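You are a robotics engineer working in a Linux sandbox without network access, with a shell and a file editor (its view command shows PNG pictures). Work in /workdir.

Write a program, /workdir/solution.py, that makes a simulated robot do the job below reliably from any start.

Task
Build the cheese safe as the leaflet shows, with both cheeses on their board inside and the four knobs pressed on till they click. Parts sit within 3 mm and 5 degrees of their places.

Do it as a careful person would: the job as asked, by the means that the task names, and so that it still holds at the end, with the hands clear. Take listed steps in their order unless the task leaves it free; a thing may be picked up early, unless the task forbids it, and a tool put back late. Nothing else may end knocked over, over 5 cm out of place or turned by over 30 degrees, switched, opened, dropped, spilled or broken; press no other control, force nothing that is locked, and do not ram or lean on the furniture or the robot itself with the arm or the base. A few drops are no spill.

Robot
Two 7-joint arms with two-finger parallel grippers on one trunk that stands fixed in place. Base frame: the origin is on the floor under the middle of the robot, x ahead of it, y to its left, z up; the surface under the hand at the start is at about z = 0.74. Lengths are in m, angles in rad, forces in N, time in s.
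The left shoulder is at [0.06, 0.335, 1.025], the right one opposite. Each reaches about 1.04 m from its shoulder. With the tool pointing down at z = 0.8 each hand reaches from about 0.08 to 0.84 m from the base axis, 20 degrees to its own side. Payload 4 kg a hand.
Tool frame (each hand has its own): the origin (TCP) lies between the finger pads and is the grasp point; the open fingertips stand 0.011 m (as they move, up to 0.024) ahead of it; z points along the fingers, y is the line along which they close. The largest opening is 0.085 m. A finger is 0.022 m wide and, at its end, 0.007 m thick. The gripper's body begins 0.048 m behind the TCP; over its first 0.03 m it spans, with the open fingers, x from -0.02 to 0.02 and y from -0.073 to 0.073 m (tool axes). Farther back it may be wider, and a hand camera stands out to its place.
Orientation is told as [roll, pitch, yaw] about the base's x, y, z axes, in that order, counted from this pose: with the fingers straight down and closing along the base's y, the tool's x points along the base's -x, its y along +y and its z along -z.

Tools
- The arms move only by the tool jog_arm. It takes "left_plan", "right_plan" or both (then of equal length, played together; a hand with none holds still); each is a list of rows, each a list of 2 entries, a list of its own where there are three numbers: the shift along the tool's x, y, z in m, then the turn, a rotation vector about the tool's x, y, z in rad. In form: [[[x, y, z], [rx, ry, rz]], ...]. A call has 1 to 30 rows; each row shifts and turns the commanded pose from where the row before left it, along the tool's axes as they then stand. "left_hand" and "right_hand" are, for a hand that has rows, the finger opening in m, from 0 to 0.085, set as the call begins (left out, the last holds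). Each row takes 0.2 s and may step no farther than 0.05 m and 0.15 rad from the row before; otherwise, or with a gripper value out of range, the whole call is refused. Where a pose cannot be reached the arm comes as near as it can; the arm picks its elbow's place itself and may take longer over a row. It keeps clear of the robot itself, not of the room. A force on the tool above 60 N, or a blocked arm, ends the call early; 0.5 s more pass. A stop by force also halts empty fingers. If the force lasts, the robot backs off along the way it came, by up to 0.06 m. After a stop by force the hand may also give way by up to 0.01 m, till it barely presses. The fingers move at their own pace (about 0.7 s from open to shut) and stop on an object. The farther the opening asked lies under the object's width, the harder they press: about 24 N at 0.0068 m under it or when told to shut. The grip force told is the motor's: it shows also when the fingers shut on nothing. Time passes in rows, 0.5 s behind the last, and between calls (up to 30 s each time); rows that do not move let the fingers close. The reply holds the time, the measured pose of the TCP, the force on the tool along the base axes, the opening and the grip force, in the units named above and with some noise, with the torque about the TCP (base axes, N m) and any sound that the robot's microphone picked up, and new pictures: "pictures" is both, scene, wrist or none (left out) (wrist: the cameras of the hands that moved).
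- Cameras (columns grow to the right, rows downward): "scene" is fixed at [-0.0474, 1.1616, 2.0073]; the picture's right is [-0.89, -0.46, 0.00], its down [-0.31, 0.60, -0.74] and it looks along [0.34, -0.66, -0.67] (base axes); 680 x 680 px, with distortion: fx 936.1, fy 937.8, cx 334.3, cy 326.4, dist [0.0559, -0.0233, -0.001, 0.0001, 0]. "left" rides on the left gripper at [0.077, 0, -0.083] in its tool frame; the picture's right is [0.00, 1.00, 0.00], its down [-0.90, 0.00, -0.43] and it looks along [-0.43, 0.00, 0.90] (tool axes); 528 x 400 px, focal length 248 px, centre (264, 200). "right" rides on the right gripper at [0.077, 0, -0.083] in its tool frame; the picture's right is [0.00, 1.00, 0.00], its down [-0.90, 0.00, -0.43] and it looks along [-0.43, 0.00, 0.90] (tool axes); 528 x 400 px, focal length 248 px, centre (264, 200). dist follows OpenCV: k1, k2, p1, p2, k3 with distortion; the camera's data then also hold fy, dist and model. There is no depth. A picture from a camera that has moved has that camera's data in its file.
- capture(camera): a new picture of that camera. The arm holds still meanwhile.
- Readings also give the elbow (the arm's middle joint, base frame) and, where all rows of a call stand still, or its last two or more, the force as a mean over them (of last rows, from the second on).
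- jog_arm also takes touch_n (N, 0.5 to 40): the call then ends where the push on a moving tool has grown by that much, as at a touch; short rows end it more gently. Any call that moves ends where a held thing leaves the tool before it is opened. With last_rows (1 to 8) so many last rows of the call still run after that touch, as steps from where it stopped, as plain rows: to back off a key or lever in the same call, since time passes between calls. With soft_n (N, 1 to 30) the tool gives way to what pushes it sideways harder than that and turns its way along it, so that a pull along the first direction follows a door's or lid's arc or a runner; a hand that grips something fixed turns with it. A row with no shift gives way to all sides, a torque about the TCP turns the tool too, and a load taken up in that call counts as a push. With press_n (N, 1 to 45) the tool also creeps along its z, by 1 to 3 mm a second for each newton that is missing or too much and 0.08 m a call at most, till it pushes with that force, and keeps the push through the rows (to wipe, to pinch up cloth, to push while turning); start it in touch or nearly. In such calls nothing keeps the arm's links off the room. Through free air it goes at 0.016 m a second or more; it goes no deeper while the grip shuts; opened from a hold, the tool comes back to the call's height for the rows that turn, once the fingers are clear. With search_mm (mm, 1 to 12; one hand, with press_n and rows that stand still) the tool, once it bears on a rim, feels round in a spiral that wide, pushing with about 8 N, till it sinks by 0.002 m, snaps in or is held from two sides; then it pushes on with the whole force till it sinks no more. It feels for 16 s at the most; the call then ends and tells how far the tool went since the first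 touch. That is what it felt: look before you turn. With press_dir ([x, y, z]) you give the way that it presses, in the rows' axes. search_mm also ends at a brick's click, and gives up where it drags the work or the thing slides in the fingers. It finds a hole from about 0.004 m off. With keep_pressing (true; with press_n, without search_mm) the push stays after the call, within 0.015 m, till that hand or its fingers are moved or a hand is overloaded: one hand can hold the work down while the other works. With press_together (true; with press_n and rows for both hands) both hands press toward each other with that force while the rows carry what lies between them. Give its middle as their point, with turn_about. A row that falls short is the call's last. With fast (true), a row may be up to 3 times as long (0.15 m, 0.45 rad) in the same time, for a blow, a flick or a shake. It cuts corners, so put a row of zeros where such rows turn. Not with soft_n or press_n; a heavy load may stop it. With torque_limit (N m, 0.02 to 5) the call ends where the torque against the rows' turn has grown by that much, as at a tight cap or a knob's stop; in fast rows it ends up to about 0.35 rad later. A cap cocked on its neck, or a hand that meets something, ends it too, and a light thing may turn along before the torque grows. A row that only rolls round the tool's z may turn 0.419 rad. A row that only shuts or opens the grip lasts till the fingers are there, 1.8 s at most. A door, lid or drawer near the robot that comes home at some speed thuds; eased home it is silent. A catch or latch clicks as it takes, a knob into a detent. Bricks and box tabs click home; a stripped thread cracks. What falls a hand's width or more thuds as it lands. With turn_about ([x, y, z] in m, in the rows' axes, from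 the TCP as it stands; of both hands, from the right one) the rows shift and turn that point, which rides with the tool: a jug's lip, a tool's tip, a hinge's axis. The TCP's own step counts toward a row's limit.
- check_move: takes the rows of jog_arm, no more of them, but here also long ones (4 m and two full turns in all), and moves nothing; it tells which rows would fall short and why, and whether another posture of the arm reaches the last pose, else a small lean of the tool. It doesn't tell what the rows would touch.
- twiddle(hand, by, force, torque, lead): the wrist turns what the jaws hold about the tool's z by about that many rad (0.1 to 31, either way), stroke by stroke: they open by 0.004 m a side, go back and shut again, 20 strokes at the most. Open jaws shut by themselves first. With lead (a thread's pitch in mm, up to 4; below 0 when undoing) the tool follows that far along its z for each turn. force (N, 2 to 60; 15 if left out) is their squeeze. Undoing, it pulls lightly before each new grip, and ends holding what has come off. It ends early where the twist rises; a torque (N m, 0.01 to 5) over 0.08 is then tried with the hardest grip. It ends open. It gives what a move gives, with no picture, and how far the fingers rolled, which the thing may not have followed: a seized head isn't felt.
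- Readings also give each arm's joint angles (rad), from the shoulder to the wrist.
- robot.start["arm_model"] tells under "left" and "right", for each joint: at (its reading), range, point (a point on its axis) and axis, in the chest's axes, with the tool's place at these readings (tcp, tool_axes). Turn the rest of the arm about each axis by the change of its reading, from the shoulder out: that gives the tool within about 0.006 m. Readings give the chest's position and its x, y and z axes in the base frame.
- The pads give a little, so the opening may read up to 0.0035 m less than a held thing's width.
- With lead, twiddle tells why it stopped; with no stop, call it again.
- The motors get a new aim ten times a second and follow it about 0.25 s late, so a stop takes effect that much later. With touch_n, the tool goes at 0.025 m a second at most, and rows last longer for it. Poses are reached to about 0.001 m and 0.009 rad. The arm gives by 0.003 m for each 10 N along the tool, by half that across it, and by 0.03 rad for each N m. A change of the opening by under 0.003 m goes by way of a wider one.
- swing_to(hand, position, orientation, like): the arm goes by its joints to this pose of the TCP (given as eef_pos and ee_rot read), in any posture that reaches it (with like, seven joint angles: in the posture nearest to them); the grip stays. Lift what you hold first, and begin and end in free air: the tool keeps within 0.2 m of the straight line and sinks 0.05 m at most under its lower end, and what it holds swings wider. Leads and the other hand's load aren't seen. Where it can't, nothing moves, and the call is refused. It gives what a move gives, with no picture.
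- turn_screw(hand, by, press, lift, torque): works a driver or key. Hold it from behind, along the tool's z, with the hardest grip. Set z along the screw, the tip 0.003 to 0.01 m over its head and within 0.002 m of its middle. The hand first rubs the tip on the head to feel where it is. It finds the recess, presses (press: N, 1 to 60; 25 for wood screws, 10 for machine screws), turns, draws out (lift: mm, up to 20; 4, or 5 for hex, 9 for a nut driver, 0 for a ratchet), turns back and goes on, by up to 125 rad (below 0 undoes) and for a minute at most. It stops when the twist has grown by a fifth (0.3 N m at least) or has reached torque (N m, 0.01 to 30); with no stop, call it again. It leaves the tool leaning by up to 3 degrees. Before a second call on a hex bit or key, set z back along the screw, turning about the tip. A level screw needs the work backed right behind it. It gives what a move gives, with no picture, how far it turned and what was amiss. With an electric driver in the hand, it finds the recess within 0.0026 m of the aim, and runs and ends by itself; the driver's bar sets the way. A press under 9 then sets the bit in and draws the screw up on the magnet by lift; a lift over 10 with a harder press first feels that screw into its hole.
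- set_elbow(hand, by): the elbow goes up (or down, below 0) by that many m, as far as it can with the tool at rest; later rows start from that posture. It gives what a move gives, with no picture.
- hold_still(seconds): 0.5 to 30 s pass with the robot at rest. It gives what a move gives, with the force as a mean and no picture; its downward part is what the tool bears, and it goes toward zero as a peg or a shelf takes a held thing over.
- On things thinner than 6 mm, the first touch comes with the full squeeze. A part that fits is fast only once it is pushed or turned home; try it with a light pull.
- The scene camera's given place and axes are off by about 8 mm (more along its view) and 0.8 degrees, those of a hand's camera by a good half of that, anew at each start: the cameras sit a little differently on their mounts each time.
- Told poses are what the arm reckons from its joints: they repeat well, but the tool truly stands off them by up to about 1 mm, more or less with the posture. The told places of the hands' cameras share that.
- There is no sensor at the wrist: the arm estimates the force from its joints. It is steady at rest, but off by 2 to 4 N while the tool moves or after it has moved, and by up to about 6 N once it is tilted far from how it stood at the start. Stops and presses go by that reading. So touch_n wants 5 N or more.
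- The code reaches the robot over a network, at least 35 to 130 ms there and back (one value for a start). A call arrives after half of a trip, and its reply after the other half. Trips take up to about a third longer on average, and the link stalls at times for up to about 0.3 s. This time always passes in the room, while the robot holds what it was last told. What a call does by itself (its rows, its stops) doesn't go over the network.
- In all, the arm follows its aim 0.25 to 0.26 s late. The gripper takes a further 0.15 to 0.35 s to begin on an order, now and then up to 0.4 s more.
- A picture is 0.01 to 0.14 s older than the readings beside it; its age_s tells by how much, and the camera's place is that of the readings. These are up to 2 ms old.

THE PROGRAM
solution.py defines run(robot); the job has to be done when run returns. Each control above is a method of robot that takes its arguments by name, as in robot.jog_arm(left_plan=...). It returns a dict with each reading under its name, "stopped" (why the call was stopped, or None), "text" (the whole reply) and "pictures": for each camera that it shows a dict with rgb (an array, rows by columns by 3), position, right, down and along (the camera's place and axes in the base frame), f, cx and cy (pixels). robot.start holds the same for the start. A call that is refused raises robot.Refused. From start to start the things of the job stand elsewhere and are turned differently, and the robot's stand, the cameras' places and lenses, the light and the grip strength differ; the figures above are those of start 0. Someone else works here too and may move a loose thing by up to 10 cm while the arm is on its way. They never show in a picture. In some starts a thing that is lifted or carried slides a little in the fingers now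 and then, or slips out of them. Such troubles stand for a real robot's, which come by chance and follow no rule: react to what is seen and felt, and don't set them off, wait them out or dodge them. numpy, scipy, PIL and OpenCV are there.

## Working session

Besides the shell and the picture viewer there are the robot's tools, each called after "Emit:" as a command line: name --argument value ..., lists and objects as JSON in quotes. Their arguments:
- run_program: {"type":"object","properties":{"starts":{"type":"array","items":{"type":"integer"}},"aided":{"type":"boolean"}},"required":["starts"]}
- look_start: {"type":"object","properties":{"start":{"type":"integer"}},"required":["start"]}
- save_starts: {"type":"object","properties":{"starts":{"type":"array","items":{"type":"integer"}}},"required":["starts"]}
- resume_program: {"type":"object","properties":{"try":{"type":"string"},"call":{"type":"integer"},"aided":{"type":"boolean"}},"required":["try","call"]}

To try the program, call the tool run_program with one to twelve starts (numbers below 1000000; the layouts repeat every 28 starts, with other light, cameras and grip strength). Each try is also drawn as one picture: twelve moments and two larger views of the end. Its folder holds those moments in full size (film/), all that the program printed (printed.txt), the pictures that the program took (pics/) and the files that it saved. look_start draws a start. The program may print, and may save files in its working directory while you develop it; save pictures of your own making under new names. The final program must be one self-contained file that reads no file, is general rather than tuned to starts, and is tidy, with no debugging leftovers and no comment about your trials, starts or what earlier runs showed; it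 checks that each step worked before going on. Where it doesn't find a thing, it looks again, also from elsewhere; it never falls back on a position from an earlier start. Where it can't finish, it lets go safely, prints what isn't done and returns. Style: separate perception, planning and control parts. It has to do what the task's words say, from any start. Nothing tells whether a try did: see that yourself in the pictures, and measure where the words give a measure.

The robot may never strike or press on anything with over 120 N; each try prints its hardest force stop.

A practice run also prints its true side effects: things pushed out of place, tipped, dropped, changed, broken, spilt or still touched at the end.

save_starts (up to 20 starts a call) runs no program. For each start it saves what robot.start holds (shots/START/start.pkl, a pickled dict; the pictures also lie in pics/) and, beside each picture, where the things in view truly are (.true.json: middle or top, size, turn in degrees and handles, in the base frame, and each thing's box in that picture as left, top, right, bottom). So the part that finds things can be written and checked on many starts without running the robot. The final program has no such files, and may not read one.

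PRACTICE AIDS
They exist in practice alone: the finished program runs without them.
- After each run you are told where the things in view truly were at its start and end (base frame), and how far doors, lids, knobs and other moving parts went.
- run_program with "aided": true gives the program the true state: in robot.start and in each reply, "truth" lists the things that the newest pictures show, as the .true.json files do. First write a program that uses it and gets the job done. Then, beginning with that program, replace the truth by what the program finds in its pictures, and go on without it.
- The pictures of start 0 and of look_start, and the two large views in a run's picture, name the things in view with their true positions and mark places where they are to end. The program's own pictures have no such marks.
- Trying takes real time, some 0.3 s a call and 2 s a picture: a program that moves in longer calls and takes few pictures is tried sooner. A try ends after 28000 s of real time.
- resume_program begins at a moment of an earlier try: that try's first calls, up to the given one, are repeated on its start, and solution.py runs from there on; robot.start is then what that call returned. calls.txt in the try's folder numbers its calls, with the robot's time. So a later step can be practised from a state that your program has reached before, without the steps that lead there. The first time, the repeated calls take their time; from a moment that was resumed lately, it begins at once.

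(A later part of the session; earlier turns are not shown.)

```bash
cd /workdir; cat dev/src/00_head* dev/src/10_geometry* dev/src/20_shapes*
```

```text
"""Builds the cheese safe in the leaflet's order: board, cheeses, posts, short and long panels, roof, knobs.

The file has five parts: the geometry of the things, perception (hand cameras only), planning
(grasps and paths), control (arm motions) and the job itself. Lengths are in m, angles in rad,
and a pose is a 4 x 4 matrix. A thing's frame has its origin under its middle and z pointing up.
"""
import itertools
import re
from collections import Counter
from contextlib import contextmanager, suppress
from dataclasses import dataclass, replace
from functools import cached_property, lru_cache
from typing import NamedTuple

import cv2
import numpy as np
from scipy import ndimage
from scipy.optimize import least_squares
from scipy.spatial import cKDTree
from scipy.spatial.distance import cdist
from scipy.spatial.transform import Rotation

MM = 1e-3
DEG = np.pi / 180
X, Y, Z = np.eye(3)


class Mishap(Exception):
    """A step didn't go as planned; stray is the thing, if any, whose place is no longer known."""

    def __init__(self, text, stray=None):
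        super().__init__(text)
        if stray:
            stray.astray = True


# ======================================================================================
# Geometry
# ======================================================================================

def turn(vector):
    """The rotation matrix of a rotation vector."""
    return cv2.Rodrigues(np.asarray(vector, float))[0]


def turn_vector(matrix):
    return Rotation.from_matrix(matrix).as_rotvec()


def pose(position=(0, 0, 0), rotation=np.eye(3)):
    result = np.eye(4)
    result[:3, :3], result[:3, 3] = rotation, position
    return result


def upright(x=0.0, y=0.0, z=0.0, yaw=0.0):
    return pose((x, y, z), turn(yaw * Z))


def hand_pose(position, heading, pitch=0.0):
    """The tool pointing down, its camera on the side of the heading and its fingers leaning that way by pitch."""
    return pose(position, turn(heading * Z) @ turn(-pitch * Y) @ np.diag([1.0, -1, -1]))


def lane(tool):
    """The steepest way up between the open fingers."""
    return unit(Z - tool[2, 1] * tool[:3, 1])


def twist(six):
    """The pose given by a shift and a rotation vector."""
    return pose(six[:3], turn(six[3:]))


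def inverse(frame):
    return np.linalg.inv(frame)


def apply(frame, points):
    return np.asarray(points) @ frame[:3, :3].T + frame[:3, 3]


def shifted(frame, shift):
    return pose(frame[:3, 3] + shift, frame[:3, :3])


def turned(frame, vector, pivot):
    """The frame turned by a rotation vector about a point, both given in the outer frame."""
    rotation = turn(vector)
    return pose(pivot + rotation @ (frame[:3, 3] - pivot), rotation @ frame[:3, :3])


def between(a, b, share):
    """The pose that share of the way from a to b."""
    rotation = a[:3, :3] @ turn(share * turn_vector(a[:3, :3].T @ b[:3, :3]))
    return pose(a[:3, 3] + share * (b[:3, 3] - a[:3, 3]), rotation)


def gap(a, b):
    """Distance and angle between two poses."""
    return np.linalg.norm(a[:3, 3] - b[:3, 3]), np.linalg.norm(turn_vector(a[:3, :3].T @ b[:3, :3]))


def stepped(path, length, angle):
    """The poses along a path after its first, no farther apart than that length and angle."""
    steps = []
    for a, b in zip(path, path[1:]):
        count = int(np.ceil(max(np.divide(gap(a, b), (length, angle))) + 1e-9))
        steps += [between(a, b, (index + 1) / count) for index in range(count)]
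    return steps


def yaw_of(frame):
    return np.arctan2(frame[1, 0] - frame[0, 1], frame[0, 0] + frame[1, 1])


def tilt_of(frame):
    return np.arccos(np.clip(frame[2, 2], -1, 1))


def wrapped(angle):
    return (angle + np.pi) % (2 * np.pi) - np.pi


def unit(vectors):
    return vectors / np.maximum(np.linalg.norm(vectors, axis=-1, keepdims=True), 1e-12)


def box_corners(box):
    return np.array(list(itertools.product(*box.T)))


def box_points(boxes, step):
    """Points spread over the faces of the boxes, which are rows of their lowest and highest corner."""
    clouds = [np.empty((0, 3))]
    for low, high in boxes:
        ticks = [np.linspace(a, b, int(np.ceil((b - a) / step)) + 1) for a, b in zip(low, high)]
        grid = np.stack(np.meshgrid(*ticks), -1).reshape(-1, 3)
        clouds.append(grid[(np.isclose(grid, low) | np.isclose(grid, high)).any(axis=1)])
    return np.vstack(clouds)


def box_distance(boxes, points, most=0.05):
    """Distance of the nearest point to the nearest box, up to that much; below zero when it is inside."""
    near = (points > boxes[:, 0].min(axis=0) - most) & (points < boxes[:, 1].max(axis=0) + most)
    points = points[near.all(axis=1), None]
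    outside = np.maximum(boxes[:, 0] - points, points - boxes[:, 1])
    return (np.linalg.norm(np.maximum(outside, 0), axis=2) + np.minimum(outside.max(axis=2), 0)).min(initial=most)


def blocked(boxes, points, eye, grow):
    """Which points are hidden from the eye by the boxes, grown by a margin."""
    rays = (eye - points)[:, None]
    rays = np.where(np.abs(rays) < 1e-9, 1e-9, rays)
    low, high = (boxes[:, 0] - grow - points[:, None]) / rays, (boxes[:, 1] + grow - points[:, None]) / rays
    enter, leave = np.minimum(low, high).max(axis=2), np.maximum(low, high).min(axis=2)
    return ((enter < leave) & (leave > 0) & (enter < 0.9)).any(axis=1)


# ======================================================================================
# The things (their measures are in mm)
# ======================================================================================

def span(x, y, z):
    """A box as rows of its lowest and highest corner; a single number stands for a centred width."""
    return np.array([(-side / 2, side / 2) if np.isscalar(side) else sorted(side) for side in (x, y, z)]).T


def rectangle(length, width, x=0.0, y=0.0):
    return np.array([(-1, -1), (1, -1), (1, 1), (-1, 1)]) * (length / 2, width / 2) + (x, y)


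def line(start, end):
    """Samples along an edge, as rows of point and direction."""
    start, end = np.asarray(start, float), np.asarray(end, float)
    length = np.linalg.norm(end - start)
    count = int(np.clip(round(length / 5), 3, 20))
    inset = min(1.5 / length, 0.25)
    share = inset + (1 - 2 * inset) * (np.arange(count) + 0.5) / count
    return np.c_[start + share[:, None] * (end - start), np.tile((end - start) / length, (count, 1))]


def loop(corners):
    return np.vstack([line(a, b) for a, b in zip(corners, np.roll(corners, -1, axis=0))])


def level(polygon, z):
    return loop(np.c_[polygon, np.full(len(polygon), z)])


def prism(polygon, bottom, top):
    uprights = [line((*corner, bottom), (*corner, top)) for corner in polygon]
    return np.vstack([level(polygon, bottom), level(polygon, top), *uprights])


def ring(x, y, z, radius, count=16):
    angle = np.arange(count) * 2 * np.pi / count
    cos, sin = np.cos(angle), np.sin(angle)
    return np.c_[x + radius * cos, y + radius * sin, np.full(count, z), -sin, cos, np.zeros(count)]


def arc(r, z, width, height, start, end):
    """Profile rows (r, z, outward normal) along an ellipse; the angles are those of the normal, in degrees."""
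    angle = np.arange(start, end + 0.1, 1.5) * DEG
    cos, sin = np.cos(angle), np.sin(angle)
    scale = np.maximum(np.hypot(width * cos, height * sin), 1e-9)
    return np.c_[r + width ** 2 * cos / scale, z + height ** 2 * sin / scale, cos, sin]


def wall(r, bottom, top):
    return np.array([(r, z, 1, 0) for z in np.arange(bottom + 1, top - 0.5, 1.0)])


class Shape:
    """How a thing is built: boxes of a material each, sharp edges, and a turned part with its profile.

    The skin is a cloud of points all over it, the paint a few points that show its first material.
    A reversible thing is the same when it is flipped upside down.
    """

    def __init__(self, solids=(), edges=(), lathe=None, symmetry=2, reversible=False, skin=None, paint=None):
        self.squares, self.symmetry, self.reversible = len(solids), symmetry, reversible
        self.profile, self.hoops = np.empty((0, 4)), np.empty((0, 3))
        if lathe:
            r, z = np.vstack(lathe[1:]).T[:2]
            solids = [*solids, (lathe[0], span(2 * r.max(), 2 * r.max(), (z.min(), z.max())))]
            self.profile = np.vstack(lathe[1:]) * (MM, MM, 1, 1)
            self.hoops = np.vstack([ring(0, 0, *at, 12)[:, :3] for at in zip(z[::15], r[::15])]) * MM
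        self.materials = [material for material, _ in solids]
        self.boxes = np.array([box for _, box in solids]) * MM
        self.edges = np.vstack([np.empty((0, 6)), *edges]) * (MM, MM, MM, 1, 1, 1)
        self.skin = np.vstack([box_points(self.boxes[:self.squares], 11 * MM), self.hoops]) if skin is None else skin * MM
        self.centre = (self.boxes[:, 0].min(axis=0) + self.boxes[:, 1].max(axis=0)) / 2
        self.size = self.boxes[:, 1].max(axis=0) - self.boxes[:, 0].min(axis=0)
        self.radii = np.sqrt(np.sum(self.size ** 2) - self.size ** 2) / 2
        main = box_points(self.boxes[:1], self.size.max() / 5) if self.squares else self.hoops[::3]
        self.paint = 0.9 * main + 0.1 * main.mean(axis=0) if paint is None else paint * MM
        self.flip = turned(np.eye(4), np.pi * X, self.boxes[0].mean(axis=0) if paint is None else self.centre)

    def outline(self, eye):
        """The edge samples that the thing itself doesn't hide from the point eye."""
        edges, rim = self.edges, self.rim(eye)
        return np.vstack([edges[~blocked(self.boxes, edges[:, :3], eye, -0.2 * MM)],
                          rim[~blocked(self.boxes[:self.squares], rim[:, :3], eye, -0.2 * MM)]])

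    def rim(self, eye):
        """Samples along the line where the turned part meets its background, about 2 mm apart."""
        r, z, out, up = self.profile.T
        cosine = (r * out + up * (z - eye[2])) / (out * max(np.hypot(*eye[:2]), 0.1 * np.abs(eye[2])) + 1e-12)
        grazed = np.abs(cosine) < 1
        spread = np.arccos(cosine[grazed])
        angle = np.arctan2(eye[1], eye[0]) + np.r_[spread, -spread]
        r, z, out, up = np.tile(self.profile[grazed], (2, 1)).T
        points = np.c_[r * np.cos(angle), r * np.sin(angle), z]
        rays = eye - points
        directions = unit(np.cross(np.c_[out * np.cos(angle), out * np.sin(angle), up], rays))
        share = (self.profile[:, 1] - z[:, None]) / (rays[:, 2:] + 1e-9)
        passing = np.linalg.norm(points[:, None, :2] + share[..., None] * rays[:, None, :2], axis=2)
        samples = np.c_[points, directions][~(passing < self.profile[:, 0] - 0.3 * MM).any(axis=1)]
        return samples[np.unique(np.round(samples[:, :3] / (2 * MM)), axis=0, return_index=True)[1]]


def post_shape():
    """A square post with a tenon below, a dowel on top and grooves in its +x and +y faces."""
    half, slot, floor = 10.9, 3.7, 5.0
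    section = [(-half, -half), (half, -half), (half, -slot), (floor, -slot), (floor, slot), (half, slot),
               (half, half), (slot, half), (slot, floor), (-slot, floor), (-slot, half), (-half, half)]
    uprights = [line((*corner, 16), (*corner, 106)) for corner in section if half in np.abs(corner)]
    shoulders = [line((*corner, 16), (*corner * inward, 16))
                 for corner in rectangle(2 * half, 2 * half) for inward in ((0.6, 1), (1, 0.6))]
    return Shape([("green", span(2 * half, 2 * half, (16, 106))), (None, span(13, 13, (0, 16)))],
                 [level(section, 106), prism(rectangle(13, 13), 0, 16), *uprights, *shoulders],
                 (None, wall(4.4, 106, 124), arc(2.4, 124, 2, 3, 0, 90)), symmetry=1)


def panel_shape(length):
    """A wooden frame round a gauze."""
    window = rectangle(length - 24, 64, 0, 44)
    return Shape([("light", span(length, 6, (76, 88))), (None, span(length, 6, (0, 76)))],
                 [prism(rectangle(length, 6), 0, 88), *[loop(np.insert(window, 1, y, axis=1)) for y in (-3, 3)]],
                 reversible=True, paint=loop(np.insert(rectangle(length - 12, 76, 0, 44), 1, 0, axis=1))[::2, :3])


def leaflet_shape():
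    """A sheet that leans back along x; it is found by where its white foot meets the table."""
    slope = np.array([np.cos(60 * DEG), 0, np.sin(60 * DEG)])
    sheet = [up * slope + side * Y for up, side in rectangle(297, 420, 148.5)]
    skin = [up * slope + side * Y for up in np.linspace(0, 297, 21) for side in np.linspace(-210, 210, 29)]
    return Shape([("white", span((0, 12), 420, (-1, 0))), ("table", span((-12, 0), 420, (-1, 0)))], [loop(sheet)],
                 symmetry=1, skin=np.array(skin))


CORNERS = rectangle(160, 112)
POST_HOLES = (-75, -25, 25, 75)
PANEL_SLOTS = {-60: 100, -20: 100, 20: 148, 60: 148}
BASE_TOP, RACK_FLOOR, TENON, POST_TOP, PLATE = 29, 8, 16, 106, 9

BASE = Shape([("dark", span(206, 158, (0, BASE_TOP)))],
             [prism(rectangle(206, 158), 0, BASE_TOP), *[level(rectangle(15, 15, *at), BASE_TOP) for at in CORNERS]])
BOARD = Shape([("light", span(124, 72, (0, 8))), (None, span(14, 44, (8, 36)))], [prism(rectangle(124, 72), 0, 8)])
CHEESE = Shape(lathe=("white", arc(18.4, 14.8, 3.9, 14.8, -90, 90)), symmetry=0, reversible=True)
POST = post_shape()
PANELS = {length: panel_shape(length) for length in (100, 148)}
ROOF = Shape([("green", span(200, 150, (0, PLATE)))],
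             [prism(rectangle(200, 150), 0, PLATE), *[ring(*at, PLATE, 5.25) for at in CORNERS]],
             ("dark", arc(13.4, PLATE, 0.01, 0.01, -90, 0), arc(8, 34.5, 7.9, 7, -45, 0), arc(8, 34.5, 7.9, 7.5, 0, 90)))
KNOB = Shape(lathe=("dark", arc(9.3, 0, 0.01, 0.01, -90, 0), wall(9.3, 0, 12),
                    arc(0, 18.7, 11.4, 8, -45, 0), arc(0, 18.7, 11.4, 7.3, 0, 90)), symmetry=0)
POST_RACK = Shape([("grey", span(200, 48, (0, 24)))],
                  [prism(rectangle(200, 48), 0, 24), *[level(rectangle(15, 15, x), 24) for x in POST_HOLES]])
PANEL_RACK = Shape([("grey", span(174, 150, (0, 24)))], [prism(rectangle(174, 150), 0, 24)], symmetry=1)
LEAFLET = leaflet_shape()
PARTS = {"board": BOARD, "cheese": CHEESE, "post": POST, "short panel": PANELS[100], "long panel": PANELS[148],
         "roof": ROOF, "knob": KNOB}

FINGERTIP, FINGER_LINK = 24 * MM, 57 * MM


def fingertip(opening):
    """How far the fingertips stand ahead of the TCP."""
    return FINGERTIP - FINGER_LINK + np.sqrt(FINGER_LINK ** 2 - (opening / 2 - 6.4 * MM) ** 2)


def finger_boxes(opening):
    """The fingers, their links and the palm, in the tool frame."""
    half, tip = opening / 2 / MM, fingertip(opening) / MM
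    finger = [(22, (half, half + 8), (tip - 38, tip)), (15, (half, half + 12), (tip - 38, tip - 8)),
              (16, (half, half + 17), (tip - 46, tip - 36))]
    for share in (0, 0.2, 0.4):
        y, z = half + 8 - share * (half - 5), tip - 46 - share * (tip + 30)
        finger += [(36, (y - 5, y + 6), (z - 7, z + 5)), (18, (y, y + 22 + 55 * share), (z - 7, z + 3))]
    fingers = [span(x, np.multiply(y, side), z) for x, y, z in finger for side in (-1, 1)]
    return np.array([*fingers, span(44, 80, (-78, -55))]) * MM


@lru_cache(maxsize=64)
def hand_boxes(opening):
    """All the room that a hand takes up, with its camera and wrist."""
    body = [span(40, 146, (-78, -48)), span((-56, 45), 146, (-140, -78)), span((40, 100), 44, (-125, -66)),
            span(110, 110, (-370, -140))]
    return np.vstack([finger_boxes(opening), np.array(body) * MM])


@lru_cache(maxsize=64)
def hand_points(opening):
    return box_points(hand_boxes(opening), 15 * MM)


@dataclass(eq=False)
class Thing:
    """A thing stands on the table or in its holder, unless it has fallen; it is astray while its pose is in doubt."""
    name: str
    shape: Shape
    pose: np.ndarray
    holder: "Thing" = None
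    fallen: bool = False
    astray: bool = False

    @property
    def centre(self):
        return apply(self.pose, self.shape.centre)

    @property
    def skin(self):
        return apply(self.pose, self.shape.skin)

    def moved(self, change):
        return Thing(self.name, self.shape, change @ self.pose)

    @contextmanager
    def supposed(self, place):
        """Has the thing at another pose for a while."""
        real, self.pose = self.pose, place
        yield
        self.pose = real


def kit(height):
    """The things of the job as they rest at first, in groups that stand together, each round the z axis."""
    def single(name, shape):
        return [Thing(name, shape, upright(z=height))]

    posts, panels = single("post rack", POST_RACK), single("panel rack", PANEL_RACK)
    foot = height + RACK_FLOOR * MM
    posts += [Thing("post", POST, upright(x * MM, 0, foot), posts[0]) for x in POST_HOLES]
    panels += [Thing("short panel" if length == 100 else "long panel", PANELS[length], upright(0, y * MM, foot), panels[0])
               for y, length in PANEL_SLOTS.items()]
    return [single("base", BASE), single("roof", ROOF), panels, single("board", BOARD), posts, single("leaflet", LEAFLET),
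            *[single("cheese", CHEESE) for _ in range(2)], *[single("knob", KNOB) for _ in range(4)]]
```

```bash
cd /workdir; cat dev/src/30_perception*
```

```text
# ======================================================================================
# Perception
# ======================================================================================

# Each material as soft ranges of hue (degrees), saturation and value, with the table's colour as the standard.
TABLE_COLOUR = np.array([1.0, 0.85, 0.42])
MATERIALS = {
    "table": ((37, 40, 55, 60), (0.2, 0.3, 1, 2), (0.2, 0.35, 9, 10)),
    "dark": ((-60, -40, 26, 34), (0.03, 0.1, 1, 2), (0.03, 0.08, 0.65, 0.95)),
    "light": ((18, 24, 38, 41), (0.15, 0.25, 1, 2), (0.45, 0.7, 9, 10)),
    "grey": ((15, 22, 38, 41), (0.1, 0.2, 1, 2), (0.1, 0.25, 0.85, 1.1)),
    "green": ((50, 60, 180, 200), (0.05, 0.12, 1, 2), (0.03, 0.1, 9, 10)),
    "white": ((-99, -98, 70, 110), (-2, -1, 0.18, 0.3), (0.45, 0.7, 9, 10)),
}
LOOKS_ALIKE = {"dark": {"dark", "grey"}, "light": {"light", "grey", "dark"}, "green": {"green"}, "white": {"white"}}

# How far a thing may be from where it is thought to be: shifts, then turns, along a frame's axes.
ON_TABLE = np.array([6 * MM, 6 * MM, 0.5 * MM, 3e-3, 3e-3, 5 * DEG])
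UNMOVED = np.array([1.5 * MM, 1.5 * MM, 0.5 * MM, 3e-3, 3e-3, 0.5 * DEG])
SEATED = np.array([0.7 * MM, 0.7 * MM, 0.5 * MM, 6e-3, 6e-3, 2 * DEG])
ASKEW = np.array([3 * MM, 3 * MM, 3 * MM, 0.04, 0.04, 4 * DEG])
ROUGHLY = np.array([9 * MM, 9 * MM, 7 * MM, 4e-3, 4e-3, 3 * DEG])
HELD = np.array([1 * MM, 0.7 * MM, 0.7 * MM, 5e-3, 8e-3, 5e-3])
ROLLED = np.array([1 * MM, 0.7 * MM, 1 * MM, 0.06, 0.02, 5e-3])
SUNK = np.array([3 * MM, 0.7 * MM, 3 * MM, 8e-3, 0.015, 5e-3])
SLID = np.array([3 * MM, 0.7 * MM, 3 * MM, 8e-3, 0.05, 5e-3])
OTHER_ARM = np.array([2.5 * MM, 2.5 * MM, 2.5 * MM, 2e-3, 2e-3, 4e-3])
MOUNT = np.array([5 * MM, 5 * MM, 9 * MM, 9e-3, 9e-3, 9e-3])
FOUND = 0.4


def sample(image, pixels):
    """The image at a two-dimensional array of pixel places."""
    return cv2.remap(image, pixels.astype(np.float32), None, cv2.INTER_LINEAR, borderMode=cv2.BORDER_REPLICATE)


class Camera:
    """What is learnt of a hand camera: how it sits off its told place, and its colour cast."""

    def __init__(self):
        self.mount = np.eye(4)
        self.balance = None

    def balance_on(self, rgb):
        red, green, blue = colours = rgb[::4, ::4].reshape(-1, 3).T
        yellow = (blue < 0.62 * green) & (red < 1.32 * green) & (red > 0.95 * green) & (green > 50)
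        if not yellow.any():
            raise Mishap("the table isn't in sight")
        self.balance = (TABLE_COLOUR / np.median(colours[:, yellow], axis=1)).astype(np.float32)


class View:
    """A picture of a hand camera, with the place it was taken from and the fingers that stand in it."""

    def __init__(self, picture, camera, tool, opening):
        self.rgb = picture["rgb"].astype(np.float32)
        self.camera, self.tool, self.hand = camera, tool, finger_boxes(opening)
        axes = np.array([picture["right"], picture["down"], picture["along"]]).T
        self.told = pose(picture["position"], turn(turn_vector(axes)))
        self.focal, self.middle = picture["f"], np.array([picture["cx"], picture["cy"]]) - 0.5
        self.size = np.array(self.rgb.shape[1::-1])
        if camera.balance is None:
            camera.balance_on(self.rgb)

    @property
    def pose(self):
        return self.told @ self.camera.mount

    @property
    def eye(self):
        return self.pose[:3, 3]

    def project(self, points):
        local = apply(inverse(self.pose), points)
        return local[..., :2] / np.maximum(local[..., 2:], MM) * self.focal + self.middle

    def rays(self, pixels):
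        return np.insert((pixels - self.middle) / self.focal, 2, 1, axis=-1) @ self.pose[:3, :3].T

    def meet(self, pixels, z):
        """Where the rays through some pixels come down to a height."""
        rays = self.rays(pixels)
        return self.eye + rays * ((z - self.eye[2]) / np.minimum(rays[..., 2], -1e-3))[..., None]

    def framed(self, pixels):
        return ((pixels > 2) & (pixels < self.size - 3)).all(axis=-1)

    def shows(self, points, things=()):
        """Which points lie in the picture with neither the hand nor one of the things before them."""
        seen = self.framed(self.project(points))
        for frame, boxes, grow in [(self.tool, self.hand, MM)] + [(t.pose, t.shape.boxes, -0.2 * MM) for t in things]:
            into = inverse(frame)
            seen[seen] = ~blocked(boxes, apply(into, points[seen]), apply(into, self.eye), grow)
        return seen

    def open_pixels(self, things):
        """1 where the picture is taken up neither by the hand nor by one of the things."""
        pixels = np.stack(np.meshgrid(*[np.arange(3, side - 3, 6) for side in self.size]), -1)
        seen = self.shows(self.eye + self.rays(pixels).reshape(-1, 3) * 0.2).reshape(pixels.shape[:2])
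        mask = cv2.resize(seen.astype(np.float32), tuple(self.size))
        for thing in things:
            ahead = thing.skin[(thing.skin - self.eye) @ self.pose[:3, 2] > 0.02]
            if len(ahead):
                cv2.fillConvexPoly(mask, cv2.convexHull(self.project(ahead).round().astype(np.int32)), 0)
        return cv2.erode(mask, np.ones((5, 5)))

    @cached_property
    def materials(self):
        """For each material, how much each pixel looks like it."""
        balanced = cv2.GaussianBlur(self.rgb, (0, 0), 0.7) * self.camera.balance
        hue, saturation, value = cv2.split(cv2.cvtColor(balanced, cv2.COLOR_RGB2HSV))
        channels = (np.where(hue > 280, hue - 360, hue), saturation, value)
        return {name: np.prod([np.interp(channel, limits, (0, 1, 1, 0)) for channel, limits in zip(channels, ranges)],
                              axis=0).astype(np.float32) for name, ranges in MATERIALS.items()}


class Chart:
    """The materials that some views show in level planes over a rectangle, leaving out the known things."""

    CELL = 3 * MM

    def __init__(self, views, low, high, known=()):
        self.views = [(view, view.open_pixels(known)) for view in views]
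        self.grid = np.stack(np.meshgrid(*[np.arange(a, b, self.CELL) for a, b in zip(low, high)]), -1)

    def layer(self, material, z):
        total, weight = 0, 0.3
        for view, open_pixels in self.views:
            pixels = view.project(np.insert(self.grid, 2, z, axis=-1))
            seen = view.framed(pixels) * sample(open_pixels, pixels)
            total, weight = total + seen * sample(view.materials[material], pixels), weight + seen
        return (total / weight).astype(np.float32)

    def table(self, z):
        """The outline of the table top, as a rectangle."""
        yellow = cv2.morphologyEx((self.layer("table", z) > 0.5).astype(np.uint8), cv2.MORPH_OPEN, np.ones((3, 3)))
        labels = ndimage.label(yellow)[0]
        sizes = np.bincount(labels.ravel(), yellow.ravel())
        return cv2.boxPoints(cv2.minAreaRect(self.grid[sizes[labels] > 0.25 * sizes.max()].astype(np.float32)))

    def stencils(self, things):
        """For each material and height: plus on the top faces of the things, minus on a band round them."""
        half = int(max(np.abs(thing.skin[:, :2]).max() for thing in things) / self.CELL) + 6
        faces = []
        for thing in things:
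            for index, (material, box) in enumerate(zip(thing.shape.materials, thing.shape.boxes)):
                square = index < thing.shape.squares
                points = apply(thing.pose, box_corners(box) if square else thing.shape.hoops)
                hull = cv2.convexHull(np.round((points[:, :2] / self.CELL + half) * 16).astype(np.int32))
                mask = cv2.fillConvexPoly(np.zeros((2 * half + 1, 2 * half + 1), np.uint8), hull, 1, shift=4)
                height = points[:, 2].max() - (0 if square else np.ptp(points[:, 2]) / 3)
                faces.append((material, round(height, 3), mask))
        stencils = {}
        for key in {face[:2] for face in faces if face[0]}:
            own = np.max([mask for *face, mask in faces if tuple(face) == key], axis=0)
            above = np.max([mask * (z > key[1]) for _, z, mask in faces], axis=0)
            inside, band = own > above, cv2.dilate(own, np.ones((9, 9))) > own
            if inside.any():
                stencils[key] = (inside / inside.sum() - band / band.sum()).astype(np.float32)
        return stencils

    def search(self, things, yaws):
        """The places that suit a group of things which stands round the z axis: (score, move), the best first."""
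        layers, scores = {}, []
        for yaw in yaws:
            stencils = self.stencils([thing.moved(upright(yaw=yaw)) for thing in things])
            layers.update({key: self.layer(*key) for key in stencils if key not in layers})
            scores.append(np.mean([cv2.filter2D(layers[key], -1, stencil, borderType=cv2.BORDER_CONSTANT)
                                   for key, stencil in stencils.items()], axis=0))
        best, which = np.max(scores, axis=0), np.argmax(scores, axis=0)
        peaks = map(tuple, np.argwhere((best == ndimage.maximum_filter(best, 9)) & (best > 0.15)))
        places = [(best[at], upright(*self.grid[at], 0, yaws[which[at]])) for at in peaks]
        return sorted(places, key=lambda place: -place[0])


class Swarm:
    """Searches the colours that some views show beside the known things for a thing in any pose."""

    NEUTRAL = 0.3

    def __init__(self, bench, thing, views):
        self.bench, self.shape, self.views = bench, thing.shape, views
        self.random = np.random.default_rng(0)
        self.maps = [self.evidence(view, bench.besides(thing)) for view in views]

    def evidence(self, view, known):
        """How much each pixel speaks for the thing; neutral where it may be hidden or taken for something else."""
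        material = self.shape.materials[0]
        pixels = np.stack(np.meshgrid(*map(np.arange, view.size)), -1)
        ground = view.meet(pixels, self.bench.height)[..., :2].astype(np.float32)
        sides = np.roll(self.bench.outline, 1, axis=0) - self.bench.outline
        on_table = (np.abs((ground - self.bench.outline.mean(axis=0)) @ sides.T) < np.sum(sides ** 2, axis=1) / 2).all(axis=2)
        alike = [thing for thing in known if thing.shape is LEAFLET or LOOKS_ALIKE[material] & {*thing.shape.materials}]
        telling, clear = view.open_pixels(alike) * on_table, view.open_pixels(known) * on_table
        return np.maximum(view.materials[material] * telling, self.NEUTRAL * (1 - clear)).astype(np.float32)

    def scores(self, rotations, centres, blur):
        """The mean evidence on the thing's paint, for each rotation and place of its centre."""
        points = (self.shape.paint - self.shape.centre) @ rotations.transpose(0, 2, 1) + centres[:, None]
        total = 0
        for view, evidence in zip(self.views, self.maps):
            pixels = view.project(points)
            total += np.where(view.framed(pixels), sample(cv2.GaussianBlur(evidence, (0, 0), blur), pixels), self.NEUTRAL)
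        return total.mean(axis=1) / len(self.views)

    def above_table(self, rotations, centres):
        hull = self.shape.hoops[::3] if self.shape.symmetry == 0 else box_corners(self.shape.boxes[0])
        lowest = self.bench.height - (rotations[:, 2] @ (hull - self.shape.centre).T).min(axis=1)
        return np.c_[centres[:, :2], np.maximum(centres[:, 2], lowest)]

    def scatter(self, view, evidence, count):
        """Random poses, most of them level and low, that put some of the paint on a pixel of its colour."""
        weights = np.maximum(evidence - self.NEUTRAL, 1e-6).ravel().astype(float)
        chosen = self.random.choice(len(weights), count, p=weights / weights.sum())
        hits = view.meet(np.c_[chosen % view.size[0], chosen // view.size[0]],
                         self.bench.height + 0.16 * self.random.random(count) ** 3)
        level = Rotation.from_euler("xz", np.c_[self.random.integers(4, size=count) / 4, self.random.random(count)] * 2 * np.pi)
        askew = self.random.normal(size=(count, 3)) * self.random.choice((0, 0, 0.25, 1), (count, 1))
        rotations = (Rotation.from_rotvec(askew) * level).as_matrix()
        spots = self.random.choice(self.shape.paint - self.shape.centre, count)
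        return rotations, self.above_table(rotations, hits - np.einsum("nij,nj->ni", rotations, spots))

    def search(self):
        """The poses that suit the colours best, each at another place: (score, pose)."""
        seeds = [self.scatter(view, evidence, 24000 // len(self.views)) for view, evidence in zip(self.views, self.maps)]
        rotations, centres = map(np.concatenate, zip(*seeds))
        best = np.argsort(-self.scores(rotations, centres, 4))[:160]
        for spread in np.geomspace(10 * MM, MM, 14):
            rotations, centres = (np.repeat(values[best], 30, axis=0) for values in (rotations, centres))
            steps = self.random.normal(size=(len(centres), 6)) * spread * (np.arange(len(centres)) % 30 > 0)[:, None]
            rotations = rotations @ Rotation.from_rotvec(steps[:, 3:] / self.shape.radii / 2).as_matrix()
            centres = self.above_table(rotations, centres + steps[:, :3] / 2)
            scores = self.scores(rotations, centres, 1.5 + 300 * spread)
            best = scores.reshape(-1, 30).argmax(axis=1) + np.arange(0, len(scores), 30)
        places = []
        for index in best[np.argsort(-scores[best])]:
            place = pose(centres[index], rotations[index]) @ pose(-self.shape.centre)
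            if all(np.linalg.norm(apply(other, self.shape.centre) - centres[index]) > 12 * MM for _, other in places):
                places.append((scores[index], place))
        return [(score, place) for score, place in places[:4] if score > max(0.8 * places[0][0], self.NEUTRAL + 0.05)]

    def guises(self, place):
        """The poses at a place that the colours can't tell apart."""
        if self.shape.symmetry:
            return [place] if self.shape.reversible else [place, place @ self.shape.flip]
        attitudes = [np.eye(3), turn(np.pi * X), *[turn(yaw * DEG * Z) @ turn(85 * DEG * X) for yaw in range(0, 360, 24)]]
        return [place] + [pose(apply(place, self.shape.centre), attitude) @ pose(-self.shape.centre) for attitude in attitudes]


class Edges:
    """The edges that a view should show of some things, and the picture's contrast across each sample of them."""

    STEP = 0.5

    def __init__(self, view, things, others, reach):
        self.view = view
        rows = [np.empty((0, 6))]
        for thing in things:
            local = thing.shape.outline(apply(inverse(thing.pose), view.eye))
            points = apply(thing.pose, local[:, :3])
            seen = view.shows(points, [other for other in (*things, *others) if other is not thing])
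            rows.append(np.c_[points, local[:, 3:] @ thing.pose[:3, :3].T][seen])
        self.points, directions = np.hsplit(np.vstack(rows), 2)
        pixels = view.project(self.points)
        along = unit(view.project(self.points + 1e-4 * directions) - pixels)
< truncated lines 268-300 >
...d(2 * counts + 1) > 6000:
        counts[np.argmin(np.where(counts > 0, pixels / np.maximum(counts, 1), np.inf))] -= 1
    grid = np.array(list(itertools.product(*[np.arange(-n, n + 1) / max(n, 1) for n in counts])))
    blur = max(np.max(pixels / np.maximum(counts, 1) * (counts > 0)) / 2, 0.75)
    score = 0
    for edge, jacobian in zip(edges, jacobians):
        near = np.exp(-0.5 * ((edge.offsets[:, None] - edge.offsets) / blur) ** 2)
        chance = np.minimum(edge.crests @ near, 1)
        chance[:, [0, -1]] = 0
        index = np.round((jacobian @ (2 * slack * grid).T - edge.offsets[0]) / edge.STEP).astype(int)
        score = score + np.take_along_axis(chance, np.clip(index, 0, len(edge.offsets) - 1), axis=1).sum(axis=0)
    return 2 * slack * grid[np.argmax(score * (1 - 0.03 * np.sum(grid ** 2, axis=1)))]


def settle_on_edges(edges, jacobians, slack, drift, widths):
    """The step that lays the samples on their edges, by least squares; drift is how far things have come already."""
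    step, weight = np.zeros(len(slack)), min(1, 25 * len(slack) / sum(len(edge.points) for edge in edges))
    for width in widths:
        normal, pull = np.diag(slack ** -2.0), -drift / slack ** 2
        for edge, jacobian in zip(edges, jacobians):
            offsets, trust = edge.nearest(jacobian @ step, width)
            trust = trust * weight
            normal, pull = normal + jacobian.T @ (trust[:, None] * jacobian), pull + jacobian.T @ (trust * offsets)
        step = np.linalg.solve(normal, pull)
    return step


@dataclass
class Fit:
    """How things have to move to lie on their edges, the share of samples that then do, and their number."""
    change: np.ndarray
    support: float
    samples: int

    @property
    def good(self):
        return self.samples >= 25 and self.support > FOUND

    @property
    def bad(self):
        return self.samples >= 25 and self.support <= FOUND

    @property
    def merit(self):
        return self.support if self.samples >= 25 else 0

    def after(self, start):
        """The same fit, for the things as they were before they were moved by start."""
        return Fit(self.change @ start, self.support, self.samples)


def fit(things, views, others, frame, slack):
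    """Fits things, as one rigid group, to the edges in some views."""
    drift, change = np.zeros(6), np.eye(4)
    size = max(np.linalg.norm(thing.skin - frame[:3, 3], axis=1).max() for thing in things)
    for widths in (None, (2, 1.5, 1, 1), (1, 0.7, 0.7, 0.7)):
        moved, edges = [thing.moved(change) for thing in things], []
        for view in views:
            scale = view.focal / np.linalg.norm(things[0].centre - view.eye)
            reach = 4 if widths else min(2.5 * scale * (slack[:3].max() + size * slack[3:].max()) + 3, 60)
            edges.append(Edges(view, moved, others, reach))
        samples = sum(len(edge.points) for edge in edges)
        if samples < 8:
            return Fit(np.eye(4), 0, samples)
        jacobians = [edge.jacobian(change @ frame) for edge in edges]
        step = settle_on_edges(edges, jacobians, slack, drift, widths) if widths else best_step(edges, jacobians, slack)
        drift, change = drift + step, change @ frame @ twist(step) @ inverse(frame)
    support = sum(edge.nearest(jacobian @ step, 0.8)[1].sum() for edge, jacobian in zip(edges, jacobians)) / samples
    return Fit(change, support, samples)


def calibrate(camera, views, groups):
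    """Finds how a camera sits on its hand from groups of things seen from several sides; gives the groups' heights."""
    slack = np.r_[MOUNT, np.tile(ROUGHLY * (1, 1, 0.5, 1, 1, 1), len(groups))]
    frames = [group[0].pose for group in groups]
    camera.mount, sightings = np.eye(4), []
    for view, (index, group) in itertools.product(views, enumerate(groups)):
        found = fit(group, [view], sum(groups[:index] + groups[index + 1:], []), frames[index], ROUGHLY)
        if found.samples >= 60 and found.support > FOUND:
            sightings.append((view, index, inverse(view.told) @ found.change @ frames[index]))

    def placed(drift):
        return twist(drift[:6]), [frame @ twist(step) for frame, step in zip(frames, drift[6:].reshape(-1, 6))]

    def misfit(drift):
        mount, poses = placed(drift)
        errors = [(view.told @ mount @ seen - poses[index])[:3] * (0.06, 0.06, 0, 1) for view, index, seen in sightings]
        return np.r_[np.ravel(errors) / MM, drift / slack]

    drift = least_squares(misfit, np.zeros(len(slack)), loss="soft_l1", x_scale=slack).x
    for widths in ((2, 2, 1.5, 1), (1, 0.7, 0.7)):
        camera.mount, poses = placed(drift)
        moved = [[thing.moved(now @ inverse(was)) for thing in group] for group, now, was in zip(groups, poses, frames)]
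        edges, jacobians = [], []
        for view, index, _ in sightings:
            edges.append(Edges(view, moved[index], sum(moved[:index] + moved[index + 1:], []), 5))
            jacobian = np.zeros((len(edges[-1].points), len(groups) + 1, 6))
            jacobian[:, 0], jacobian[:, index + 1] = -edges[-1].jacobian(view.pose), edges[-1].jacobian(poses[index])
            jacobians.append(jacobian.reshape(-1, len(slack)))
        drift = drift + settle_on_edges(edges, jacobians, slack, drift, widths)
    camera.mount, poses = placed(drift)
    return [poses[index][2, 3] for _, index, _ in sightings]


class Bench:
    """What is known of the table and of the things on it."""

    AREA = (0.25, -0.9), (1.15, 0.7)

    def __init__(self):
        self.height = 0.74
        self.outline = None
        self.things = []

    def named(self, *names):
        return [thing for thing in self.things if thing.name in names]

    def family(self, thing):
        """A thing and all that it carries."""
        return [thing] + [member for other in self.things if other.holder is thing for member in self.family(other)]

    def besides(self, *things):
        """The other things whose places are known."""
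        return [other for other in self.things if other not in things and not other.astray]

    def move(self, thing, change):
        for member in self.family(thing):
            member.pose = change @ member.pose

    def margin(self, point):
        """How far a point lies inside the table's outline."""
        return cv2.pointPolygonTest(self.outline, (float(point[0]), float(point[1])), True)

    def places(self, group, views, known, area=AREA):
        """Where the colours suggest that a group of things stands, as it now rests: (score, move), the best first."""
        leader = group[0]
        home = upright(*-leader.centre[:2])
        turns = leader.shape.symmetry if len(group) == 1 and tilt_of(leader.pose) < 0.1 else 1
        yaws = np.arange(0, 360 / turns, 6) * DEG if turns else [0]
        places = Chart(views, *area, known).search([thing.moved(home) for thing in group], yaws)
        return [(score, move @ home) for score, move in places if self.margin(move[:2, 3]) > 0]

    def find(self, group, views, known, area=AREA):
        """The best fit of a group of things among the places that suit its colours."""
        places = self.places(group, views, known, area)[:5]
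        best, merit = Fit(np.eye(4), 0, 0), 0
        for score, move in places:
            if score > max(merit, 0.6 * places[0][0]):
                moved = [thing.moved(move) for thing in group]
                slack = np.maximum(ON_TABLE, np.r_[moved[0].shape.size[:2] / 20, np.zeros(4)])
                found = fit(moved, views, known, upright(*moved[0].centre, yaw_of(moved[0].pose)), slack)
                if score * found.support > merit:
                    best, merit = found.after(move), score * found.support
        return best

    def face_grooves(self, post, views):
        """Turns a post's model by quarter turns till its grooves lie where the views show dark strips."""
        strip = np.array([(11, 0, z) for z in range(30, 101, 10)] + [(8, 0, POST_TOP + 0.1)] * 3) * MM
        darkness = np.zeros(4)
        for quarter, view in itertools.product(range(4), views):
            frame = post.pose @ upright(yaw=quarter * np.pi / 2)
            points = apply(frame, strip[:, None] + np.outer((-7.2, 0, 7.2), Y) * MM)
            seen = view.shows(points.reshape(-1, 3), [post, *self.besides(post)]).reshape(-1, 3).all(axis=1)
            pixels = view.project(points)
            left, middle, right = np.log(sample(view.rgb, pixels).sum(axis=2) + 20).T
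            width = np.linalg.norm(pixels[:, 0] - pixels[:, 2], axis=1)
            darkness[quarter] += np.sum(seen * width * (np.clip(np.minimum(left, right) - middle, 0, 0.5) - 0.15))
        post.pose = post.pose @ upright(yaw=np.argmax(darkness + np.roll(darkness, -1)) * np.pi / 2)

    def discover(self, views):
        """Calibrates the cameras and finds all things in the views; tells which it can't find."""
        self.things, self.outline = [], Chart(views, *self.AREA).table(self.height)
        landmarks = []
        for group in kit(self.height)[:5]:
            for _, move in self.places(group, views, sum(landmarks, []))[:1]:
                landmarks.append([thing.moved(move) for thing in group])
        own_views = {view.camera: [other for other in views if other.camera is view.camera] for view in views}
        self.height = np.median(sum([calibrate(camera, own, landmarks) for camera, own in own_views.items()], []))
        missing = []
        for group in kit(self.height):
            found = self.find(group, views, self.things)
            if found.support < FOUND:
                missing.append(group[0].name)
                continue
            self.things += group
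            self.move(group[0], found.change)
        for post in self.named("post"):
            self.face_grooves(post, views)
        return missing

    def track(self, thing, views):
        """Refits a thing, with all that it carries, near where it is thought to be."""
        if not (thing.holder or thing.fallen):
            self.move(thing, upright(*thing.pose[:2, 3], self.height, yaw_of(thing.pose)) @ inverse(thing.pose))
        group = [member for member in self.family(thing) if member is thing or not member.astray]
        slacks = (SEATED, ASKEW) if thing.holder or thing.fallen else (UNMOVED, ON_TABLE)
        return self.accept(thing, *[fit(group, views, self.besides(*group), thing.pose, slack) for slack in slacks])

    def track_held(self, thing, views, pads, rolls):
        """Refits a thing that may have rolled between the pads, slid down, or swung about them."""
        others, rounded = self.besides(thing), thing.shape.symmetry == 0
        firm = fit([thing], views, others, pads, ROLLED if rolls else HELD)
        slid = Fit(np.eye(4), 0, 0)
        for swings in [(0,)] if rounded else [(0, -0.15, 0.15), np.r_[-1.2:-0.25:0.15, 0.3:1.25:0.15]]:
            if max(firm.merit, slid.merit) < (0.55 if slid.samples else 0.85):
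                for sink, swing in itertools.product((-6, 2, 10, 18, 26), swings):
                    start = turned(pose(-sink * MM * lane(pads)), swing * pads[:3, 1], pads[:3, 3])
                    found = fit([thing.moved(start)], views, others, pads, SUNK if rounded else SLID).after(start)
                    slid = max(slid, found, key=lambda found: found.merit)
        return self.accept(thing, firm, slid)

    def accept(self, thing, likely, unlikely):
        """Moves a thing by the likely fit, unless the other one is clearly better; gives the chosen fit."""
        found = unlikely if unlikely.good and unlikely.support > likely.support + 0.1 else likely
        if found.good:
            self.move(thing, found.change)
        return found

    def track_guide(self, guide, drawn, view):
        """Refits a part that guides another, starting from its drawn place, if enough of it is in view."""
        change = drawn @ inverse(guide.pose)
        found = fit([guide.moved(change)], [view], self.besides(guide), drawn, SEATED)
        if found.good and found.samples >= 40:
            guide.pose = found.change @ drawn

    def discord(self, thing, view):
        """The fit of a thing, which one arm has measured, to a view from the other arm."""
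        group = self.family(thing)
        return fit(group, [view], self.besides(*group), pose(group[-1].centre), OTHER_ARM)

    def relocate(self, thing, views, distance):
        """Searches the views for a thing that has been moved by up to that distance; tells whether it is found."""
        group = self.family(thing)
        reach = distance + np.linalg.norm(thing.shape.size[:2]) / 2
        found = self.find(group, views, self.besides(*group), (thing.centre[:2] - reach, thing.centre[:2] + reach))
        if found.good:
            self.move(thing, found.change)
        return found.good

    def recover(self, part, views):
        """Searches the views for a part that may have fallen and lie in any way; tells whether it is found."""
        swarm, others = Swarm(self, part, views), self.besides(part)
        slack = np.r_[np.full(3, 2.5 * MM), 2.5 * MM / part.shape.radii]
        best, merit = None, 0
        for score, place in swarm.search():
            for guise in swarm.guises(place):
                trial = Thing(part.name, part.shape, guise)
                for _ in range(2):
                    found = fit([trial], views, others, trial.pose @ pose(part.shape.centre), slack)
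                    trial = trial.moved(found.change)
                if found.good and found.support + score / 2 > merit:
                    best, merit, support = trial, found.support + score / 2, found.support
        if part.holder and (found := self.track(part, views)).good and (not best or found.support > support - 0.1):
            return True
        if best:
            part.pose = best.pose @ part.shape.flip if part.shape.reversible and best.pose[2, 2] < 0 else best.pose
            standing = tilt_of(part.pose) < 0.2 and part.skin[:, 2].min() < self.height + 3 * MM
            part.holder, part.fallen = None, not standing
            if part.shape is POST:
                self.face_grooves(part, views)
            self.track(part, views)
        return best is not None

    def review(self, views, distance=0.5):
        """Brings all things that the views show up to date; tells which of those that are astray it can't find."""
        for thing in sorted(self.things, key=lambda thing: (thing.name in PARTS, thing.astray)):
            before = thing.pose
            if thing.astray or self.track(thing, views).bad:
                if thing.name in PARTS:
                    thing.astray &= not self.recover(thing, views)
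                else:
                    thing.astray &= not (self.track(thing, views).good or self.relocate(thing, views, distance))
            if thing.holder and np.all(np.less(gap(before, thing.pose), (2 * MM, 3 * DEG))):
                thing.pose = before
        return [thing.name for thing in self.things if thing.astray]
```

```bash
cd /workdir; sed -n 264,304p dev/src/30_perception.py; cat dev/src/40_linkage.py dev/src/50_control.py
```

```text
            rows.append(np.c_[points, local[:, 3:] @ thing.pose[:3, :3].T][seen])
        self.points, directions = np.hsplit(np.vstack(rows), 2)
        pixels = view.project(self.points)
        along = unit(view.project(self.points + 1e-4 * directions) - pixels)
        across = along[:, ::-1] * (-1, 1)
        self.slopes = np.stack([np.sum((view.project(self.points + 1e-5 * axis) - pixels) * across, axis=1) / 1e-5
                                for axis in (X, Y, Z)], axis=1)
        self.offsets = np.arange(-np.ceil(reach) - 1, np.ceil(reach) + 1.1, self.STEP)
        self.contrast = np.zeros((len(pixels), len(self.offsets)))
        if len(pixels):
            lines = pixels[:, None] + self.offsets[:, None] * across[:, None]
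            colours = sum(sample(view.rgb, lines + shift * along[:, None]) for shift in (-1.5, -0.5, 0.5, 1.5)) / 4
            change = ndimage.gaussian_filter1d(colours, 1.2, axis=1, order=1) / self.STEP
            self.contrast = np.linalg.norm(change, axis=2) * view.framed(lines)
        self.crests = np.zeros_like(self.contrast)
        left, middle, right = self.contrast[:, :-2], self.contrast[:, 1:-1], self.contrast[:, 2:]
        self.crests[:, 1:-1] = ((middle >= left) & (middle > right)) * middle ** 2 / (middle ** 2 + 8 ** 2)

    def jacobian(self, frame):
        """How the samples move across their edges, in pixels, as the things shift and turn along a frame's axes."""
        return np.c_[self.slopes @ frame[:3, :3], np.cross(self.points - frame[:3, 3], self.slopes) @ frame[:3, :3]]

    def nearest(self, expected, width):
        """For each sample the offset of the best edge near the expected offset, and how far it is trusted."""
        trust = self.crests * np.exp(-0.5 * ((self.offsets - expected[:, None]) / width) ** 2)
        rows, index = np.arange(len(trust)), np.clip(trust.argmax(axis=1), 1, len(self.offsets) - 2)
        left, middle, right = (self.contrast[rows, index + step] for step in (-1, 0, 1))
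        fine = np.clip(0.5 * (left - right) / np.minimum(left - 2 * middle + right, -1e-9), -1, 1)
        return self.offsets[index] + self.STEP * fine, trust[rows, index]


def best_step(edges, jacobians, slack):
    """The step on a grid over the loosest directions that lays the most samples on edges."""
    pixels = 2 * slack * np.sqrt(np.mean(np.vstack(jacobians) ** 2, axis=0))
    counts = np.clip(np.round(pixels / 1.5), 0, 8).astype(int)
    counts[np.argsort(pixels)[:2]] = 0
    while np.prod(2 * counts + 1) > 6000:
        counts[np.argmin(np.where(counts > 0, pixels / np.maximum(counts, 1), np.inf))] -= 1
    grid = np.array(list(itertools.product(*[np.arange(-n, n + 1) / max(n, 1) for n in counts])))
    blur = max(np.max(pixels / np.maximum(counts, 1) * (counts > 0)) / 2, 0.75)
    score = 0


# ======================================================================================
# Planning
# ======================================================================================

class Linkage:
    """The joints of one arm: where they put the tool, and which angles reach a pose."""

    REACH = 0.726
    WRIST = 0.31
    BENT = np.array([0, 0.6, 0, 1.3, 0, 1.2, 0])
    ELBOW_UP = np.array([1, 1, 0, 1, 1, 1, 1])

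    def __init__(self, model, chest):
        self.rest = np.array(model["at"])
        self.low, self.high = np.array(model["range"]).T
        self.points = apply(chest, model["point"])
        self.axes = unit(np.array(model["axis"]) @ chest[:3, :3].T)
        self.tool = chest @ pose(model["tcp"], turn(turn_vector(np.array(model["tool_axes"]).T)))
        self.shoulder = self.points[1]

    def chain(self, angles):
        """The tool's pose, and the axis and a point of each joint."""
        rotation, shift, axes, points = np.eye(3), np.zeros(3), [], []
        for axis, point, change in zip(self.axes, self.points, angles - self.rest):
            axes.append(rotation @ axis)
            points.append(rotation @ point + shift)
            rotation = rotation @ turn(axis * change)
            shift = points[-1] - rotation @ point
        return pose(shift, rotation) @ self.tool, np.array(axes), np.array(points)

    def forward(self, angles):
        """The tool's pose and its Jacobian."""
        tool, axes, points = self.chain(angles)
        return tool, np.vstack([np.cross(axes, tool[:3, 3] - points).T, axes.T])

    def bones(self, angles):
        """Points along the arm, from the elbow to the back of the fingers."""
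        tool, _, points = self.chain(angles)
        return np.vstack([np.linspace(points[3], points[5], 8), np.linspace(points[5], apply(tool, -0.06 * Z), 8)])

    def solve(self, target, angles, joints=np.ones(7)):
        """The angles nearest to the given ones that reach the target, or None."""
        for _ in range(40):
            tool, jacobian = self.forward(angles)
            error = np.r_[target[:3, 3] - tool[:3, 3], turn_vector(target[:3, :3] @ tool[:3, :3].T)]
            if np.abs(error).max() < 1e-3:
                return angles
            jacobian = jacobian * joints
            step = jacobian.T @ np.linalg.solve(jacobian @ jacobian.T + 1e-5 * np.eye(6), error)
            angles = angles + step * min(1, 0.5 / np.abs(step).max())
        return None

    def allows(self, angles):
        margin = np.array([0.1, 0.1, 0.1, 0.02, 0.1, 0.08, 0.15])
        return angles is not None and np.all((angles > self.low + margin) & (angles < self.high - margin))

    def follows(self, path, angles):
        """Whether the joints stay in their ranges along a path."""
        for target in path:
            angles = self.solve(target, angles)
            if angles is None or np.any((angles < self.low + 0.015) | (angles > self.high - 0.015)):
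                return False
        return True

    def posture(self, target):
        """The elbow-up angles that reach the target, or None."""
        if np.linalg.norm(self.stretch(target)) > self.REACH + 2 * MM:
            return None
        angles = self.BENT.copy()
        angles[0] = (self.bearing(target) - self.bearing(self.forward(angles)[0])) * self.axes[0, 2]
        tool, jacobian = self.forward(angles)
        angles[6] = wrapped(yaw_of(target @ inverse(tool))) * np.sign(jacobian[5, 6])
        angles = self.solve(target, angles, self.ELBOW_UP)
        return wrapped(angles) if angles is not None and self.allows(wrapped(angles)) else None

    def stretch(self, tool):
        """From the shoulder to the wrist."""
        return tool[..., :3, 3] - self.WRIST * tool[..., :3, 2] - self.shoulder

    def bearing(self, tool):
        stretch = self.stretch(tool)
        return np.arctan2(stretch[..., 1], stretch[..., 0])

    def eased(self, tool):
        """The pose, leaned about its TCP as little as it takes to come within reach."""
        for _ in range(60):
            stretch = self.stretch(tool)
            if np.linalg.norm(stretch) <= self.REACH:
                break
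            tool = turned(tool, unit(np.cross(tool[:3, 2], stretch)) * DEG, tool[:3, 3])
        return tool


# ======================================================================================
# Control
# ======================================================================================

class Arm:
    """One arm: its readings, its camera, and the motions that it makes."""

    DOWN = np.diag([-1.0, 1, -1])

    def __init__(self, robot, side):
        start = robot.start
        self.robot, self.side, self.outward = robot, side, 1 if side == "left" else -1
        self.linkage = Linkage(start["arm_model"][side], pose(start["chest position"], np.array(start["chest axes"]).T))
        self.camera, self.sounds = Camera(), []
        self.read(start)
        self.aim = self.tool

    def read(self, reply):
        own = {name.split("_", 1)[1]: value for name, value in reply.items() if name.startswith(self.side + "_")}
        self.tool = pose(own["eef_pos"], Rotation.from_euler("xyz", own["ee_rot"]).as_matrix() @ self.DOWN)
        self.angles, self.force = np.array(own["joint angles"]), np.array(own["force"])
        self.opening, self.squeeze = own["width"], own["finger_force"]
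        self.stopped = reply.get("stopped")
        self.sounds += re.findall(r"\w+", str(reply.get("heard", "")))
        picture = (reply.get("pictures") or {}).get(self.side)
        self.view = picture and View(picture, self.camera, self.tool, self.opening)

    def call(self, name, **arguments):
        try:
            self.read(getattr(self.robot, name)(**arguments))
        except self.robot.Refused as refusal:
            raise Mishap(f"the {self.side} arm refused a move: {refusal}") from refusal

    def swing(self, target):
        """Goes by the joints to a pose in free air, elbow up."""
        angles = self.linkage.posture(target)
        if angles is None:
            raise Mishap(f"the {self.side} arm can't reach there")
        self.call("swing_to", hand=self.side, position=target[:3, 3].tolist(), like=angles.tolist(),
                  orientation=Rotation.from_matrix(target[:3, :3] @ self.DOWN).as_euler("xyz").tolist())
        self.aim = self.tool if self.stopped else target

    def follow(self, *path, opening=None, pace=0.045, rest=1, look=False, **options):
        """Moves the tool along a path and rests for some rows; tells whether it came to the end."""
        poses = stepped([self.aim, *path], pace, 0.14)
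        poses += [(poses or [self.aim])[-1]] * rest
        if opening is not None:
            options[self.side + "_hand"] = float(np.clip(opening, 0, 0.085))
        while poses:
            part, poses = poses[:30], poses[30:]
            steps = [inverse(a) @ b for a, b in zip([self.aim, *part], part)]
            options[self.side + "_plan"] = [[step[:3, 3].tolist(), turn_vector(step[:3, :3]).tolist()] for step in steps]
            self.call("jog_arm", **options, **({"pictures": "wrist"} if look and not poses else {}))
            self.aim = part[-1]
            if self.stopped or np.any(np.greater(gap(self.tool, self.aim), (6 * MM, 0.04))):
                self.aim = self.tool
                return False
        return True

    def look(self):
        self.follow(look=True)
        return self.view

    def lift(self, height, **options):
        """Goes straight up, or down, leaning only where the reach calls for it."""
        path = stepped([self.aim, shifted(self.aim, height * Z)], 0.02, 1)
        return self.follow(*map(self.linkage.eased, path), **options)

    def holds(self, width):
        """Whether the fingers press on something of about that width."""
        return self.squeeze > 1 and abs(self.opening - width) < min(width / 2, 5 * MM)

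    def corrected(self, target):
        """The aim that brings the tool to the target, if the arm stands off its aim as it does now."""
        return target @ inverse(self.tool) @ self.aim

    def shut(self):
        self.follow(opening=0, rest=6)

    def open(self, opening):
        self.follow(opening=opening, rest=5)

    def grip_gently(self, width):
        """Closes the fingers on a soft thing in small steps, till they just hold it."""
        for under in np.arange(1.5, 4.5, 0.3) * MM:
            self.follow(opening=width - under, rest=4)
            if self.squeeze > 2.5:
                return

    def press(self, force, **options):
        """Pushes straight down with that force."""
        self.follow(press_n=force, press_dir=(-Z @ self.aim[:3, :3]).tolist(), rest=10, **options)
        self.aim = self.tool
```

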